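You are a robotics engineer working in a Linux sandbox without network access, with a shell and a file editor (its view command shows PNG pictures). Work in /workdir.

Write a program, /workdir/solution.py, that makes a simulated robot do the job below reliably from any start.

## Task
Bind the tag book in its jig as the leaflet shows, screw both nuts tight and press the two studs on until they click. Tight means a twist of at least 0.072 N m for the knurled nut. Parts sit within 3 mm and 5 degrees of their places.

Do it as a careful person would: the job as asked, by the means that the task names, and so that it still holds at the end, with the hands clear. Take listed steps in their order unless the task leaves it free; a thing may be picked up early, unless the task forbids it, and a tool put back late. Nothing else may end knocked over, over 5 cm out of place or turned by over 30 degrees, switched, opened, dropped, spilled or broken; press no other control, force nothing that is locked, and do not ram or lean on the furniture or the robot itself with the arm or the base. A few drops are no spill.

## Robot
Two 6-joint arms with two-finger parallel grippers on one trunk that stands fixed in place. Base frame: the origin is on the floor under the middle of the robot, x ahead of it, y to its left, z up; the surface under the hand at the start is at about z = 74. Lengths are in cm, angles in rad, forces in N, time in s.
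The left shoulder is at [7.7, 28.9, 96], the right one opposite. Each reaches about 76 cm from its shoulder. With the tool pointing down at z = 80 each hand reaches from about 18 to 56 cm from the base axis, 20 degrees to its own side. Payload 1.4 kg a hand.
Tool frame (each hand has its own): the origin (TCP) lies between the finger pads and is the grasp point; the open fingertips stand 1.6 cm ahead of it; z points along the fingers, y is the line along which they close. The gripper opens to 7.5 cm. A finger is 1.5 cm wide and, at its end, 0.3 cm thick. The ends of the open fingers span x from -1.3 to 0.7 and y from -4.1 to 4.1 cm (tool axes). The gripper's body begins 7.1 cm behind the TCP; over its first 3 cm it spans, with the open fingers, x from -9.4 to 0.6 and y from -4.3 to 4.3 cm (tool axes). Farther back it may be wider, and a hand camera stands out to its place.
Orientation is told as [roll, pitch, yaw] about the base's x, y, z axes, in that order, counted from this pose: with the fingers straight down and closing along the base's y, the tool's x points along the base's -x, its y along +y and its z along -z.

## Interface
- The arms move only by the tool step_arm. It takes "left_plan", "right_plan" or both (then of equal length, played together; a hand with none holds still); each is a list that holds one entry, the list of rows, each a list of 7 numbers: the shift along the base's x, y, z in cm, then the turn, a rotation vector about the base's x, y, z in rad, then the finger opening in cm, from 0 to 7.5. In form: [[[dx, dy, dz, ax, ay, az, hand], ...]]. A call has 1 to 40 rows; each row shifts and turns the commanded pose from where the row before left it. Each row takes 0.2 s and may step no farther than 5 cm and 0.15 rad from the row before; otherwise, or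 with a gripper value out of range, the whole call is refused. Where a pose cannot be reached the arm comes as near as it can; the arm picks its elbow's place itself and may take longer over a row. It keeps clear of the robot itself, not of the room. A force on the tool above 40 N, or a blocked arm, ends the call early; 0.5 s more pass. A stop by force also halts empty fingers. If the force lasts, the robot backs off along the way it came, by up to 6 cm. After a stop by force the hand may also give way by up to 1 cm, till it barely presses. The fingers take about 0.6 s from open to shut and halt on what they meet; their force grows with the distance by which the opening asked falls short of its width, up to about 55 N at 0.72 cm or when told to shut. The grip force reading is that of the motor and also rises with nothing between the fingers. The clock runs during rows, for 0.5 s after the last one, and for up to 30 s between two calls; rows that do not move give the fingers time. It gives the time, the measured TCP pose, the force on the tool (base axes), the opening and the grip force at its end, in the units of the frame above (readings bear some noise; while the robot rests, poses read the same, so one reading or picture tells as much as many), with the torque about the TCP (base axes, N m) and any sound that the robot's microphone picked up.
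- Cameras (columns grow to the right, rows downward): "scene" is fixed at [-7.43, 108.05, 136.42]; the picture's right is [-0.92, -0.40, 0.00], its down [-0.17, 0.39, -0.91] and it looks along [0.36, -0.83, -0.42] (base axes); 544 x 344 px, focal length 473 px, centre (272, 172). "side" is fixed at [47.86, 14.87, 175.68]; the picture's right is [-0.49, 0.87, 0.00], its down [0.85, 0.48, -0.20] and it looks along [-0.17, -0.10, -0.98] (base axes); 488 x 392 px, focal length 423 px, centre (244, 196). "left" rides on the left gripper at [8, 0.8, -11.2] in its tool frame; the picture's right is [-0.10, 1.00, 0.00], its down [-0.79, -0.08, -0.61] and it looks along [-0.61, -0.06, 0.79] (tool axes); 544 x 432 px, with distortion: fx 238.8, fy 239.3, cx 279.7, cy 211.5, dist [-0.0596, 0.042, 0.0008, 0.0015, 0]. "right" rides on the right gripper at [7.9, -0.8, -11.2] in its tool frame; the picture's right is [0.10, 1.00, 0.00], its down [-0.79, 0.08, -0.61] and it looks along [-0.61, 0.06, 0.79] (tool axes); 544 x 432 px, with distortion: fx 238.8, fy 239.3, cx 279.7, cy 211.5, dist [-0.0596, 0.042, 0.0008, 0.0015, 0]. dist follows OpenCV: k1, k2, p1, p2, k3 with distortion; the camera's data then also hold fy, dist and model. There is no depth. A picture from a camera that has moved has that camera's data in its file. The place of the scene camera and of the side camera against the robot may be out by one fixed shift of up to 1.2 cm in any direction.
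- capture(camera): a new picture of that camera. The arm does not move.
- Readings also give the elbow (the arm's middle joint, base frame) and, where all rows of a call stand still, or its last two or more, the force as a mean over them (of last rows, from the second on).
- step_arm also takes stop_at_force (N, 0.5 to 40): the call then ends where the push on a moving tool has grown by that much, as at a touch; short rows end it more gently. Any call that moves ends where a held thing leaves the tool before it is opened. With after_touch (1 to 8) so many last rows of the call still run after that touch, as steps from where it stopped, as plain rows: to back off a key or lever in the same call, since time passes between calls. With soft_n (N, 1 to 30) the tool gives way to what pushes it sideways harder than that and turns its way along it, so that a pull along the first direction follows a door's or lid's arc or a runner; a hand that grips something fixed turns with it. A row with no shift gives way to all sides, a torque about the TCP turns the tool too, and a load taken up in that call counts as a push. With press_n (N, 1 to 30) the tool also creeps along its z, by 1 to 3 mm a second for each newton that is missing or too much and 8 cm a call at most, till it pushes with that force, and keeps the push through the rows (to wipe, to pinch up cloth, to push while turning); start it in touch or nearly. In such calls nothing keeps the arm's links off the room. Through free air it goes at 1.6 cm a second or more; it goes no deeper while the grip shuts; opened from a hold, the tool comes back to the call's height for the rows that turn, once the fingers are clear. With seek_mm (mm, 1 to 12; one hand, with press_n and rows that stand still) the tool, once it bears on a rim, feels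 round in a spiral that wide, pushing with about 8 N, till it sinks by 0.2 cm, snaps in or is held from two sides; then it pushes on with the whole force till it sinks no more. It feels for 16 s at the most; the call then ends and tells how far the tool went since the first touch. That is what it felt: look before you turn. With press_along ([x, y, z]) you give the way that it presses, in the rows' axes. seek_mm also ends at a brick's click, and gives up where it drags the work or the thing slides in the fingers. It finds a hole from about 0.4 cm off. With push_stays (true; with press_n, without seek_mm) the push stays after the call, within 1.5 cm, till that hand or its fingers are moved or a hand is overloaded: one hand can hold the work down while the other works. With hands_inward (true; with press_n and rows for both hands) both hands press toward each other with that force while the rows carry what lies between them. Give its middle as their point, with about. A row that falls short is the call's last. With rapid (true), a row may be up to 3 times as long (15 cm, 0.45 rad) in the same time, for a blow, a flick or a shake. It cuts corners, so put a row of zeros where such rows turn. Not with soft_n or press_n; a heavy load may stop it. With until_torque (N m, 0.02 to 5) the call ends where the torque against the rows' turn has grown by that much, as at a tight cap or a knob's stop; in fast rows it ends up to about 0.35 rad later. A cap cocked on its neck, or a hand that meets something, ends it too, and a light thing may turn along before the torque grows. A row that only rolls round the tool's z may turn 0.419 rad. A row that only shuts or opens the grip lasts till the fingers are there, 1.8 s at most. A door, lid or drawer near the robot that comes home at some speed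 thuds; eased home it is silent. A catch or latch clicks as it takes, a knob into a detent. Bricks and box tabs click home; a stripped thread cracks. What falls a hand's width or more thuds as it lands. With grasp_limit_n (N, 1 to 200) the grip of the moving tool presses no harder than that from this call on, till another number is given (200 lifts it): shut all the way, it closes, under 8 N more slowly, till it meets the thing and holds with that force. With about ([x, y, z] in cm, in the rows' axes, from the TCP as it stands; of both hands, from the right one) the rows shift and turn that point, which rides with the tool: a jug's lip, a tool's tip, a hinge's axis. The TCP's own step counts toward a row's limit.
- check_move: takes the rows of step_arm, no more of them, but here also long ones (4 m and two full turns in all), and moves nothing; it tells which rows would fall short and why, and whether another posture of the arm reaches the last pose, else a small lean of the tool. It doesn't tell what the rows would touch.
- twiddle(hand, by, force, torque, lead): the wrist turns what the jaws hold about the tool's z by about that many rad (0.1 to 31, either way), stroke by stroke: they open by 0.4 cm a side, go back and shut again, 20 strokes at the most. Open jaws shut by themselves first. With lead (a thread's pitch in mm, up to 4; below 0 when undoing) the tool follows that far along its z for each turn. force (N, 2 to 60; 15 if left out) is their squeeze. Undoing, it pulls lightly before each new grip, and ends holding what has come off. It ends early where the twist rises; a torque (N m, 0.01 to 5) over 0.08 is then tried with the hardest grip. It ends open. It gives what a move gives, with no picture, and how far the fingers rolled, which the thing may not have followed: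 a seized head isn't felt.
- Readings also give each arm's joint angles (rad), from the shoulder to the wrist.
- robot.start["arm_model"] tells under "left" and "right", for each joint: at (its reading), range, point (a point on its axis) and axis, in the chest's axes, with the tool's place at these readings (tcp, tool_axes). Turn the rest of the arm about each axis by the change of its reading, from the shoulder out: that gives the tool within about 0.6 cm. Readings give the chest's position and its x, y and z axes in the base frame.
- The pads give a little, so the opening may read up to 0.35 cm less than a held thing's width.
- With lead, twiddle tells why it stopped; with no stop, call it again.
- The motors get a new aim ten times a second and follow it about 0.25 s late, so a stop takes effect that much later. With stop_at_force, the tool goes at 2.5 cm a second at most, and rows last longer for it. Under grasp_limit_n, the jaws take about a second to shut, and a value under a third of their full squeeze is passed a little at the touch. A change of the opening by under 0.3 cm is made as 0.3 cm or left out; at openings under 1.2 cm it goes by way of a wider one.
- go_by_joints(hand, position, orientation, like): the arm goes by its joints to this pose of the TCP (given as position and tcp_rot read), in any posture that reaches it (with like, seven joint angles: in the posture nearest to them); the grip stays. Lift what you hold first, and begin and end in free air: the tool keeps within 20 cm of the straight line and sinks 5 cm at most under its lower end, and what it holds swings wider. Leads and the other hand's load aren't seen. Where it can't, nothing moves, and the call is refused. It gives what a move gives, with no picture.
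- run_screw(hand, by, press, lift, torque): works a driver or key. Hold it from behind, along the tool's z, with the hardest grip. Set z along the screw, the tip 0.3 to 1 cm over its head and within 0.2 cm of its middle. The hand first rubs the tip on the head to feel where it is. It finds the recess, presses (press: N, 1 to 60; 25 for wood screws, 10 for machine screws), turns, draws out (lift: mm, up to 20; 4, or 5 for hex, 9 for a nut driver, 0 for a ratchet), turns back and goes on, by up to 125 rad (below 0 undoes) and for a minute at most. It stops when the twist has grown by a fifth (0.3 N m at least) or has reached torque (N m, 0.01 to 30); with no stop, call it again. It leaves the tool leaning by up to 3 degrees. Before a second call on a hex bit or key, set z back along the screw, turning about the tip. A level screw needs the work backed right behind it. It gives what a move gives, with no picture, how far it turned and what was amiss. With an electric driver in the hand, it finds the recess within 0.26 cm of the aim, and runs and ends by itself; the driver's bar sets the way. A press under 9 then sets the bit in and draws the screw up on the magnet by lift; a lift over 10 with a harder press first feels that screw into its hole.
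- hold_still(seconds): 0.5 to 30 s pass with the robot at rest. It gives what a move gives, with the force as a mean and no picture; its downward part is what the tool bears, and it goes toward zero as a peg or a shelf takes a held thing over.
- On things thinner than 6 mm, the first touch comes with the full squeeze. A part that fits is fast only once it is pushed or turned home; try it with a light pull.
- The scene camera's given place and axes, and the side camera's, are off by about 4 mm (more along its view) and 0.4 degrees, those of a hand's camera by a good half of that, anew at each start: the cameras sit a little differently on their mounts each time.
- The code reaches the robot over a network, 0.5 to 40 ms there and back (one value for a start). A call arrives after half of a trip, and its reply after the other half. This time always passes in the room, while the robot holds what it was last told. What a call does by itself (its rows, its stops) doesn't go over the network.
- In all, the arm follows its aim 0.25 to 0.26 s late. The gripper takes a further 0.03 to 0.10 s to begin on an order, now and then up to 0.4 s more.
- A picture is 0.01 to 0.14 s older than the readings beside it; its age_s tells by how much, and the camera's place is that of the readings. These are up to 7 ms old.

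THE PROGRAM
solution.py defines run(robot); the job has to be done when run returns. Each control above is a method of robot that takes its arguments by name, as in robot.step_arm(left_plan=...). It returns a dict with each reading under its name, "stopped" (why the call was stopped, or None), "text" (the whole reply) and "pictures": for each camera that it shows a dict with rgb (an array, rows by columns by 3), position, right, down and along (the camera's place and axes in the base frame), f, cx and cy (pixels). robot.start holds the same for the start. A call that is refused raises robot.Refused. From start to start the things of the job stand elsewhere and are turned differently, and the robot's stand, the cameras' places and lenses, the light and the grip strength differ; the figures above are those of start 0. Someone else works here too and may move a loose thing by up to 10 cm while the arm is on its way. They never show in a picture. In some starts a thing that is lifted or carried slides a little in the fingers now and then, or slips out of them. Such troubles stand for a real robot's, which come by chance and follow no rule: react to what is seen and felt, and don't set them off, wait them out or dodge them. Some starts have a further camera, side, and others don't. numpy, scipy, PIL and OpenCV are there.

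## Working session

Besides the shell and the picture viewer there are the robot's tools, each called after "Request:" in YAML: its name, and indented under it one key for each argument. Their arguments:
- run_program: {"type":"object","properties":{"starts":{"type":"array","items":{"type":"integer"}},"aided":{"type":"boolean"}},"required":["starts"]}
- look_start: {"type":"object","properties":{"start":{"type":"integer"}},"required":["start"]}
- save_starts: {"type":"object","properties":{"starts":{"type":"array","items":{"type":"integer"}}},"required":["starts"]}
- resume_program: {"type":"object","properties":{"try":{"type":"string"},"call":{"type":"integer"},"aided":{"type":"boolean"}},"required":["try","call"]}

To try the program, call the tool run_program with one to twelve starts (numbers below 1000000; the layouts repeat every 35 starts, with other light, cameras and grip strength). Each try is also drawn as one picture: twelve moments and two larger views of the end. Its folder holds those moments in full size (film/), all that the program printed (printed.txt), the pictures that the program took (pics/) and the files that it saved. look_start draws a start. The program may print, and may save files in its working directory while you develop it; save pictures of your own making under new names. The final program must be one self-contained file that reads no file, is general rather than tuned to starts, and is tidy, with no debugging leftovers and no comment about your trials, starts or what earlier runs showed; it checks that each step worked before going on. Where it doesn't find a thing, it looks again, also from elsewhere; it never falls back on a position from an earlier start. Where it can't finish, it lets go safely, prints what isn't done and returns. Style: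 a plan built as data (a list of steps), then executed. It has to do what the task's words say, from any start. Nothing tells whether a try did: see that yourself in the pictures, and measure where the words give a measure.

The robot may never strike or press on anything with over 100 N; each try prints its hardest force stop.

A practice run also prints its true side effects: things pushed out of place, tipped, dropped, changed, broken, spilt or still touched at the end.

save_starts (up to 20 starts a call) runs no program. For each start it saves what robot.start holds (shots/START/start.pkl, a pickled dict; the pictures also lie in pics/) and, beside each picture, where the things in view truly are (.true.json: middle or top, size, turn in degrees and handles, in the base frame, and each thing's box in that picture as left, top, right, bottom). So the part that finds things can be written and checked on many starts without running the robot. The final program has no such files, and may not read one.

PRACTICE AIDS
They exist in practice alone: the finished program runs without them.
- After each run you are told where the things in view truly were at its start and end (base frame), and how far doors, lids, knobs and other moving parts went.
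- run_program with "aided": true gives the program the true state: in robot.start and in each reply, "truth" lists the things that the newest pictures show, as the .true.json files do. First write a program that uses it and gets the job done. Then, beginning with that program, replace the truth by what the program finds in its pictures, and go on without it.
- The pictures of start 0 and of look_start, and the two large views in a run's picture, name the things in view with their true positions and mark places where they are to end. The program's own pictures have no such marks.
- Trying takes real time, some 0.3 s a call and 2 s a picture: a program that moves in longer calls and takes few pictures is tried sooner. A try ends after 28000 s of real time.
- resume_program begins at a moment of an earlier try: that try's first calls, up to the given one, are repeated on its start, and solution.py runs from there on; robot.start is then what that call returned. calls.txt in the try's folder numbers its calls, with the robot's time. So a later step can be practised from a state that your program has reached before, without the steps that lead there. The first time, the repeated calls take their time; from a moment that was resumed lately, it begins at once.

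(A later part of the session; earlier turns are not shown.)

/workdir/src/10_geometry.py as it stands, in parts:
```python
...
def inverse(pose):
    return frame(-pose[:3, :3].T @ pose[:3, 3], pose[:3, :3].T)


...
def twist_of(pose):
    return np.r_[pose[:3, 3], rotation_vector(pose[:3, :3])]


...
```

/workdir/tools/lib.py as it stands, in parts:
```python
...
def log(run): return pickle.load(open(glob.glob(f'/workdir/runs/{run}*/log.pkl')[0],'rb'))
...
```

```bash
cd /workdir && ls runs | tail -3 && cat > tools/ev.py <<'E'
from lib import *
# ev.py run [from to] : events of a run
L=log(sys.argv[1]); a,b=(map(int,sys.argv[2:4]) if len(sys.argv)>3 else (0,1e9)); kinds=sys.argv[4].split(',') if len(sys.argv)>4 else None
np.set_printoptions(precision=1)
U=np.array([10,10,10,1e3,1e3,1e3])
for e in L:
    k=e['kind']
    if not a<=e['n']<=b or (kinds and k not in kinds): continue
    if k=='step': print('==',e['n'],e['text'])
    elif k=='fit' and ('search' not in e['by'] or (kinds and 'search' in kinds and e['backed']>.45)): print(' ',e['n'],e['by'][-1][:10],e.get('what',e['shape']),'%.2f/%d'%(e['backed'],e['count']),'%.2f'%e['alike'] if 'alike' in e else '',(e['camera']@e['pose'])[:3,3].round(2).tolist(),(twist_of(inverse(e['guess'])@e['pose'])*U).round().astype(int).tolist())
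    elif k=='peck': print(' ',e['n'],'PECK',e['what'],e['ok'],'calls',e['calls'],'rubs',e['rubs'],(e['miss']*U).round(1))
    elif k=='confirm': print(' ',e['n'],'CONFIRM',e['name'],(e['astray']*U).round(1),np.round(e['backed'],2).tolist())
    elif k=='adjust': print(' ',e['n'],'adjust',e['side'],'%.2f'%e['misfit'],(e['offsets']*1e3).round(),e['jig'][:3,3].round(2).tolist())
    elif k=='probe': print(' ',e['n'],'probe %.2f turns %.2f'%(e['twist'],e['turned']/6.283),(e['lag']*1e3).round(),[(t[1][2],t[2]) for t in e['truth'] or []])
    elif k=='call' and (e['r'].get('stopped') or e['r'].get('heard')): print(' ',e['n'],'STOP',e['r'].get('stopped'),e['r'].get('heard'))
    elif k in('press','error','trouble'): print(' ',e['n'],k,{a:str(b)[-200:] for a,b in e.items() if a not in('kind','n')})
E
cd tools; python3 ev.py 022_start0
```

```text
021_start0
022_start0
022_start3
== 0 find the jig and the parts
  3 adjust right 0.22 [  0.   2.   1.  -4. -29.   4.] [46.52, 12.18, 75.42]
  5 calibrate JIG 0.93/522  [46.8, 12.12, 75.62] [3, -1, 2, -2, 0, -4]
  5 adjust right 0.47 [ -0.  12.  -4. -10. -28.  14.] [47.02, 12.32, 75.32]
  7 calibrate JIG 0.94/447  [47.09, 12.45, 75.44] [1, 1, 1, 11, -7, 0]
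  7 adjust right 0.87 [ -0.  13.   2. -15. -28.  15.] [47.01, 12.33, 75.14]
  9 calibrate JIG 0.92/523  [47.0, 12.43, 75.22] [0, 1, 1, 10, -7, -2]
  9 adjust right 1.00 [  0.  14.   1. -14. -27.  17.] [46.99, 12.29, 75.08]
  16 adjust left 0.30 [ -0.   0.  -0. -25. -34.   6.] [47.71, 10.28, 75.42]
  18 calibrate JIG 0.95/534  [47.63, 10.54, 75.35] [-1, 3, -1, 4, -5, 4]
  18 adjust left 0.36 [ -0.  -2.  -1. -18. -35.  20.] [47.41, 10.5, 75.43]
  20 calibrate JIG 0.95/464  [47.43, 10.32, 75.46] [0, -2, 0, 0, 1, 1]
  20 adjust left 0.63 [  0.  -2.   2. -22. -36.  19.] [47.45, 10.4, 75.38]
  22 calibrate JIG 0.90/508  [47.42, 10.29, 75.3] [0, -1, -1, -4, -10, -1]
  22 adjust left 0.80 [ -0.   3.  -2. -22. -36.  23.] [47.45, 10.34, 75.26]
== 26 thread the first spacer bar
  29 fit_loose spacer bar 0.99/95 0.77 [46.66, 39.34, 74.3] [-2, -2, 0, -3, 6, 0]
  32 close_on SPACER 0.99/95  [46.66, 39.34, 74.29] [0, 0, 0, -2, 0, 2]
  35 check_load SPACER 0.86/70  [46.58, 39.3, 83.48] [0, 0, 0, 17, 2, 0]
  38 check_load SPACER 0.86/70  [47.44, 10.62, 81.37] [0, 0, -1, 1, -1, 1]
  38 line_up JIG 0.87/387  [47.4, 10.3, 75.17] [-1, 0, -1, -3, -5, -4]
  44 PECK spacer bar True calls 6 rubs 0 [-0.9  0.6 -3.8 -6.1 16.8  2.3]
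  47 PECK spacer bar True calls 3 rubs 0 [-0.8  0.5 -2.6 -4.1 22.1  2.3]
  52 confirm JIG 0.90/503  [47.4, 10.22, 75.23] [0, -1, 1, -1, -3, 1]
  52 confirm SPACER 0.81/78  [47.39, 10.26, 75.69] [0, 0, 1, -12, 0, 0]
  52 CONFIRM spacer bar [ -0.1   0.4   0.6 -12.1   0.4   0.4] [0.9, 0.81]
== 52 thread the pink page
  55 fit_loose pink page 0.96/194 0.65 [47.04, 33.48, 75.26] [0, -2, -2, -9, 0, -5]
  61 close_on PAGE 0.96/190  [46.97, 33.48, 75.23] [-1, 0, 0, 4, 0, 1]
  64 check_load PAGE 0.85/143  [46.99, 33.43, 83.73] [0, -1, 0, -2, 1, 0]
  67 check_load PAGE 0.88/148  [47.53, 10.36, 81.52] [0, 0, 0, 0, 0, 0]
  67 line_up JIG 0.89/313  [47.36, 10.29, 75.17] [0, 0, 0, -7, -4, 2]
  74 PECK pink page True calls 7 rubs 1 [-1.5 -0.2 -6.2 -4.  34.2  2.3]
  76 PECK pink page True calls 2 rubs 0 [-0.2  0.4 -4.5 -3.3 36.9  4.7]
  81 confirm JIG 0.96/391  [47.41, 10.25, 75.22] [1, 0, 1, 6, 4, -1]
  81 confirm PAGE 0.91/145  [47.46, 10.41, 76.61] [0, 2, 2, 6, -1, 9]
  81 CONFIRM pink page [ 0.5  1.6  1.9  6.4 -1.1  9. ] [0.96, 0.91]
== 81 thread the second spacer bar
  84 fit_loose spacer bar 1.00/96 0.64 [37.45, 38.97, 74.26] [-2, -1, -2, -4, 4, -5]
  87 close_on SPACER 0.99/95  [37.47, 38.94, 74.27] [0, 0, 0, 0, 1, 3]
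  90 check_load SPACER 0.79/65  [37.51, 38.9, 83.74] [0, 0, 0, 13, 0, 1]
  93 check_load SPACER 0.88/71  [47.39, 10.37, 81.42] [0, 0, 0, 2, 0, 1]
  93 line_up JIG 0.93/307  [47.36, 10.28, 75.16] [0, 0, 0, 6, 5, -1]
  99 PECK spacer bar True calls 6 rubs 0 [-0.7  0.1 -4.9  4.5  2.3 -0.9]
  101 PECK spacer bar True calls 2 rubs 0 [-0.9  0.2 -3.8  7.7  9.7 -0.9]
  106 confirm JIG 0.94/357  [47.38, 10.22, 75.19] [0, -1, 0, 0, -10, 1]
  106 confirm SPACER 0.81/78  [47.32, 10.22, 76.72] [0, 0, 0, -9, 2, -1]
  106 CONFIRM spacer bar [-0.4 -0.1  0.3 -8.9  2.2 -1.2] [0.94, 0.81]
== 106 thread the cream page
  110 fit_loose cream page 0.92/146 0.65 [38.32, -8.76, 75.11] [-2, 3, 0, 15, 9, 2]
  116 close_on PAGE 0.88/162  [38.26, -8.72, 75.05] [-1, 0, -1, 1, -2, 0]
  119 check_load PAGE 0.86/131  [38.39, -8.65, 84.01] [0, 1, 0, 4, -11, 0]
  129 fit_loose cream page 0.51/103 0.70 [35.52, 9.3, 73.92] [5, -8, 2, 2, -33, -36]
  138 close_on PAGE 0.88/174  [35.54, 8.18, 73.84] [0, 0, -1, -4, -2, 1]
  143 close_on PAGE 0.90/177  [35.58, 8.16, 73.8] [0, 0, 0, 0, -1, -1]
  148 close_on PAGE 0.89/175  [35.6, 8.14, 73.76] [0, 0, 0, -1, 0, -1]
  149 STOP stopped in row 1 (left hand): the force on the tool passed its limit at 40 N (the readings are from after the stop); the commanded pose is now the measured one None
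  149 error {'text': 'ath>.Interrupted: the left arm stopped: stopped in row 1 (left hand): the force on the tool passed its limit at 40 N (the readings are from after the stop); the commanded pose is now the measured one\n'}
```

View /workdir/runs/022_start0/film.png

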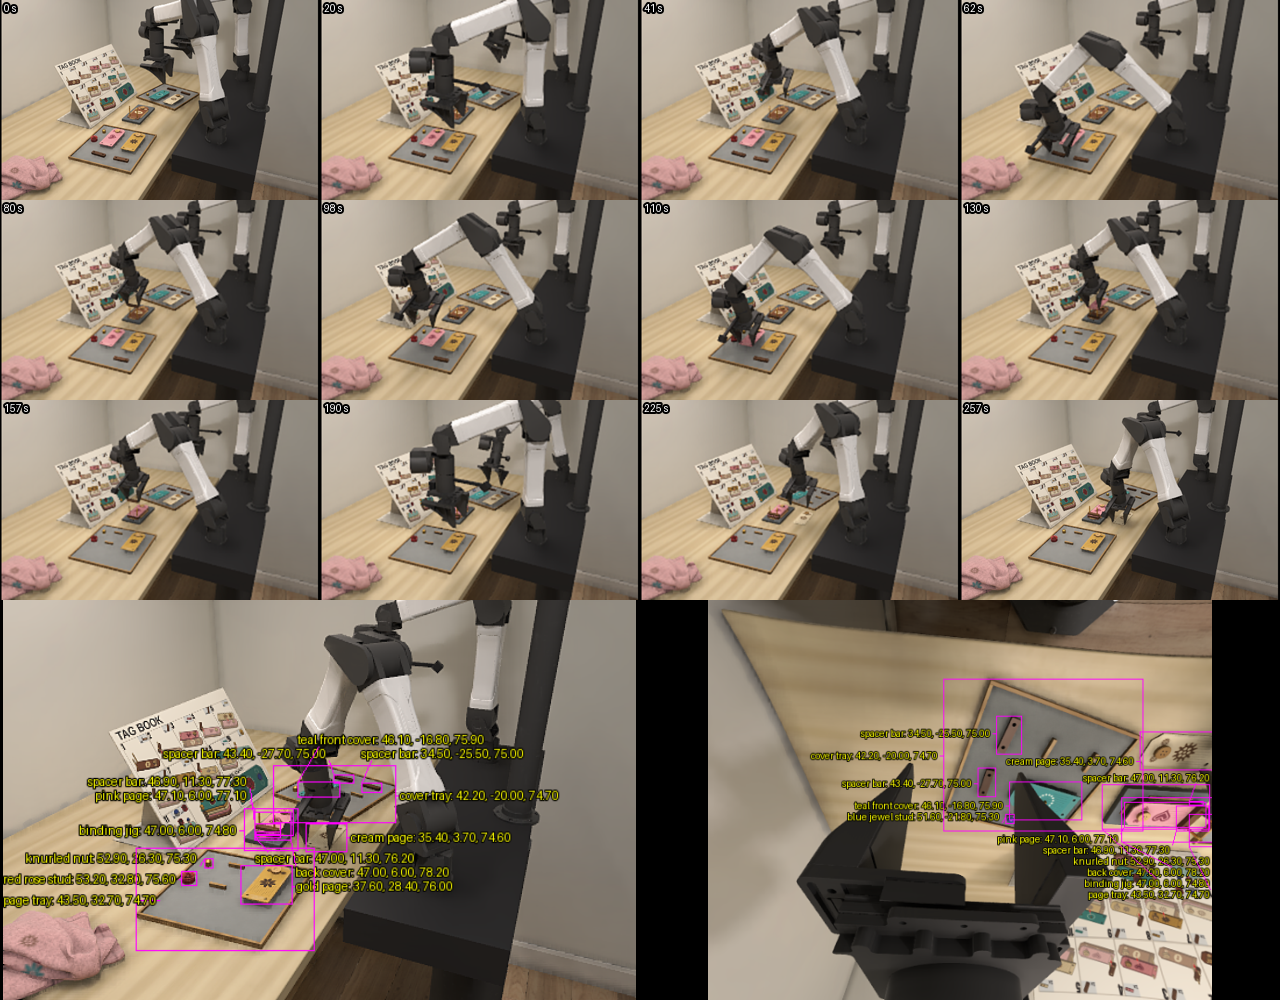

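```bash
cd /workdir/tools; python3 ev.py 022_start3 20 300 | cut -c1-130 | head -70; ls -la --time-style=full-iso ../runs/022_start0 ../runs/022_start3 ../runs/021_start0 | cut -c24-; head -c 600 ../runs/022_start0/calls.txt; nproc
```

```text
  21 calibrate JIG 0.91/511  [56.82, 0.21, 75.26] [-1, 0, -1, 1, -3, -3]
  21 adjust left 0.79 [  0.   7.  -3.   1. -44.   5.] [56.85, 0.19, 75.36]
== 25 thread the first spacer bar
  28 fit_loose spacer bar 0.99/73 0.42 [46.82, 30.19, 74.42] [-4, -2, 1, 1, 1, 6]
  35 close_on SPACER 1.00/74  [46.75, 30.21, 74.42] [-1, 0, 0, 0, 0, -1]
  38 check_load SPACER 0.90/54  [47.14, 30.38, 83.79] [0, 0, 0, 3, 1, 2]
  41 check_load SPACER 0.85/51  [56.68, 0.23, 81.07] [0, 0, 0, 3, 0, 0]
  41 line_up JIG 0.97/337  [56.75, 0.13, 75.39] [-1, -1, 0, 0, -11, 0]
  43 check_load SPACER 0.93/56  [56.58, 0.26, 81.29] [0, 0, 0, 2, 0, 0]
  43 line_up JIG 0.96/333  [56.77, 0.13, 75.43] [0, 0, 0, -2, -2, 0]
  45 check_load SPACER 0.70/42  [56.54, 0.15, 81.34] [0, 0, 0, 1, 0, 2]
  45 line_up JIG 0.95/325  [56.77, 0.13, 75.41] [0, 0, 0, -1, 0, 0]
  53 PECK spacer bar True calls 8 rubs 1 [-1.   1.5 -3.  17.7 -1.5  0.6]
  58 PECK spacer bar True calls 5 rubs 1 [-1.8  1.1 -2.6 13.8  3.7  2.1]
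  63 confirm JIG 0.95/364  [56.69, 0.1, 75.27] [-1, 0, -1, 4, 6, 1]
  63 confirm SPACER 0.84/62  [56.77, 0.06, 75.66] [1, 0, 0, 1, 2, -2]
  63 CONFIRM spacer bar [ 0.8 -0.4 -0.2  1.4  1.9 -2.3] [0.95, 0.84]
== 63 thread the pink page
  66 fit_loose pink page 0.92/164 0.74 [56.69, 25.2, 75.32] [-1, -2, -1, -6, 6, -3]
  73 close_on PAGE 0.88/146  [56.67, 25.24, 75.35] [0, 0, 0, 1, -4, 2]
  76 check_load PAGE 0.89/129  [56.51, 25.21, 83.71] [0, 0, 0, -1, -6, 2]
  79 check_load PAGE 0.93/136  [56.33, 0.11, 81.55] [0, 0, 0, 1, -5, 1]
  79 line_up JIG 1.00/128  [56.74, 0.1, 75.27] [0, 0, -1, -3, 1, -3]
  82 PECK pink page True calls 3 rubs 0 [-1.4  0.8 -5.3 22.1 -5.7 -2.9]
  85 PECK pink page True calls 3 rubs 0 [-0.8  0.4 -6.2 20.5 -3.2  0.3]
  90 confirm JIG 1.00/286  [56.71, 0.11, 75.21] [0, 0, -1, 3, 4, 2]
  90 confirm PAGE 0.91/157  [56.66, 0.15, 76.57] [0, 0, 2, 1, -7, -9]
  90 CONFIRM pink page [-0.4  0.3  1.6  1.5 -7.1 -9. ] [1.0, 0.91]
== 90 thread the second spacer bar
  93 fit_loose spacer bar 1.00/96 0.62 [56.19, 31.34, 74.35] [-3, 0, 0, 19, -8, -7]
  102 close_on SPACER 1.00/96  [56.11, 31.29, 74.38] [-1, 0, 0, 3, -2, 9]
  105 check_load SPACER 0.89/72  [56.25, 31.37, 83.06] [0, 0, 0, -17, 0, -1]
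  115 fit_loose spacer bar 1.00/96 0.34 [44.76, -4.57, 73.93] [-1, -1, 2, 1, -11, 3]
  119 close_on SPACER 0.95/91  [44.74, -4.56, 73.94] [0, 0, 0, 2, 0, -2]
  122 check_load SPACER 0.88/71  [44.87, -4.54, 83.13] [0, 0, 0, -10, -2, -2]
  131 fit_loose spacer bar 1.00/96 0.32 [44.49, -4.56, 73.92] [2, -2, 2, 1, -12, 6]
  136 close_on SPACER 0.95/91  [44.46, -4.55, 73.93] [0, 0, 0, 1, -1, -3]
  139 check_load SPACER 0.89/72  [44.73, -4.74, 83.68] [0, 0, 0, -13, -2, 1]
  148 fit_loose spacer bar 1.00/96 0.37 [44.75, -4.67, 73.89] [-1, 0, 1, 5, -13, 7]
  155 close_on SPACER 0.98/94  [44.68, -4.68, 73.92] [1, 0, 0, 1, -1, -3]
  158 close_on SPACER 0.94/90  [44.53, -4.84, 73.91] [1, 2, 0, -1, -1, -3]
  163 close_on SPACER 0.96/92  [44.48, -4.92, 73.92] [1, 1, 0, 1, 0, -4]
  166 check_load SPACER 0.83/68  [44.33, -5.68, 83.28] [0, -2, -1, -12, -3, -1]
  175 fit_loose spacer bar 1.00/96 0.31 [44.73, -4.5, 73.92] [-1, -2, 2, 3, -13, 0]
  184 close_on SPACER 0.94/90  [44.7, -4.42, 73.98] [0, -1, 1, 0, -1, 3]
  187 check_load SPACER 0.88/71  [44.8, -4.38, 83.66] [0, 0, 0, -14, 2, -3]
  196 fit_loose spacer bar 0.99/95 0.34 [44.93, -4.9, 73.94] [-3, 2, 2, 2, -10, 7]
  203 close_on SPACER 0.96/92  [44.92, -4.89, 73.93] [0, 0, 0, -1, 0, -6]
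  206 check_load SPACER 0.91/75  [45.22, -5.03, 83.48] [0, 0, 0, -11, -1, -2]
  215 fit_loose spacer bar 1.00/96 0.37 [44.77, -4.88, 73.98] [-1, 2, 2, -2, -8, 5]
  218 close_on SPACER 0.94/90  [44.75, -4.89, 73.93] [0, 0, 0, 1, -1, -3]
  221 check_load SPACER 0.88/72  [45.08, -4.98, 83.34] [0, 0, 1, -13, 1, -3]
  230 fit_loose spacer bar 1.00/96 0.32 [44.72, -4.8, 73.92] [0, 1, 2, 3, -8, 6]
  241 close_on SPACER 0.94/90  [44.67, -4.79, 73.92] [0, 0, 0, 1, 0, -4]
  244 check_load SPACER 0.91/74  [44.83, -5.02, 83.43] [0, -1, 0, -20, -5, 3]
  253 fit_loose spacer bar 1.00/96 0.32 [44.61, -4.65, 73.92] [1, -1, 2, 3, -7, 10]
  257 close_on SPACER 0.96/92  [44.6, -4.63, 73.94] [0, 0, 0, 0, 0, -6]
  260 check_load SPACER 0.93/75  [44.73, -4.65, 83.63] [0, 0, 0, -15, 1, -1]
  269 fit_loose spacer bar 1.00/96 0.34 [44.75, -4.79, 73.91] [-1, 1, 2, -1, -10, 5]
  275 close_on SPACER 0.93/89  [44.74, -4.74, 73.96] [0, -1, 0, 0, 0, -2]
  278 check_load SPACER 0.93/75  [45.08, -4.94, 83.26] [0, 0, 0, -15, -2, 1]
  284 error {'text': '^^^^^^^^^^^^^^^^^^^^^^^^^^^^^^\n  File "solution.py", line 1144, in fetch\n    raise Interrupted(f"the {kind


nt    4096 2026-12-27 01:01:09.100323760 +0000 .
nt    4096 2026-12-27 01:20:12.916372004 +0000 ..
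nt   14664 1970-01-01 00:00:00.000000000 +0000 calls.txt
nt    4096 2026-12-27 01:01:09.092323759 +0000 film
nt 1126919 1970-01-01 00:00:00.000000000 +0000 film.png
nt  464650 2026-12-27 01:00:28.848322062 +0000 log.pkl
nt    4096 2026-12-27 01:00:28.833216882 +0000 pics
nt    1244 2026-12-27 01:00:21.776321763 +0000 printed.txt
nt   43578 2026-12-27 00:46:27.731940690 +0000 solution.py



nt    4096 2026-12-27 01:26:20.708387517 +0000 .
nt    4096 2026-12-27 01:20:12.916372004 +0000 ..
nt    2927 1970-01-01 00:00:00.000000000 +0000 calls.txt
nt    4096 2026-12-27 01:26:20.692387516 +0000 film
nt 1445938 1970-01-01 00:00:00.000000000 +0000 film.png
nt  748018 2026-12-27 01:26:04.992386854 +0000 log.pkl
nt    4096 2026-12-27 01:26:03.755933154 +0000 pics
nt     337 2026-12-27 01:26:04.984386853 +0000 printed.txt
nt   70179 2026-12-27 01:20:12.647543211 +0000 solution.py



nt    4096 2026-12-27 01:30:13.320397328 +0000 .
nt    4096 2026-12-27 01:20:12.916372004 +0000 ..
nt    5737 1970-01-01 00:00:00.000000000 +0000 calls.txt
nt    4096 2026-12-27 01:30:13.296397327 +0000 film
nt 1377292 1970-01-01 00:00:00.000000000 +0000 film.png
nt 1214654 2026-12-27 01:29:53.316396484 +0000 log.pkl
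nt    4096 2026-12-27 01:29:42.667828781 +0000 pics
nt     344 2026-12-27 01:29:53.308396484 +0000 printed.txt
nt   70179 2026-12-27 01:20:12.919065916 +0000 solution.py
1 3.6 s step_arm
2 5.8 s step_arm
3 5.8 s capture
4 9.3 s step_arm
5 9.4 s capture
6 12.7 s step_arm
7 12.7 s capture
8 15.7 s step_arm
9 15.7 s capture
10 20.3 s step_arm
11 20.3 s capture
12 24.0 s step_arm
13 24.1 s capture
14 28.1 s step_arm
15 31.9 s step_arm
16 32.0 s capture
17 35.2 s step_arm
18 35.2 s capture
19 38.4 s step_arm
20 38.5 s capture
21 41.4 s step_arm
22 41.4 s capture
23 46.0 s step_arm
24 46.0 s capture
25 49.7 s step_arm
26 49.7 s capture
27 56.5 s step_arm
28 58.9 s step_arm
29 58.9 s capture
30 60.5 s step_arm
31 62.0 s step_arm
32 62.0 s capture
33 63.8 s step_arm
32
```

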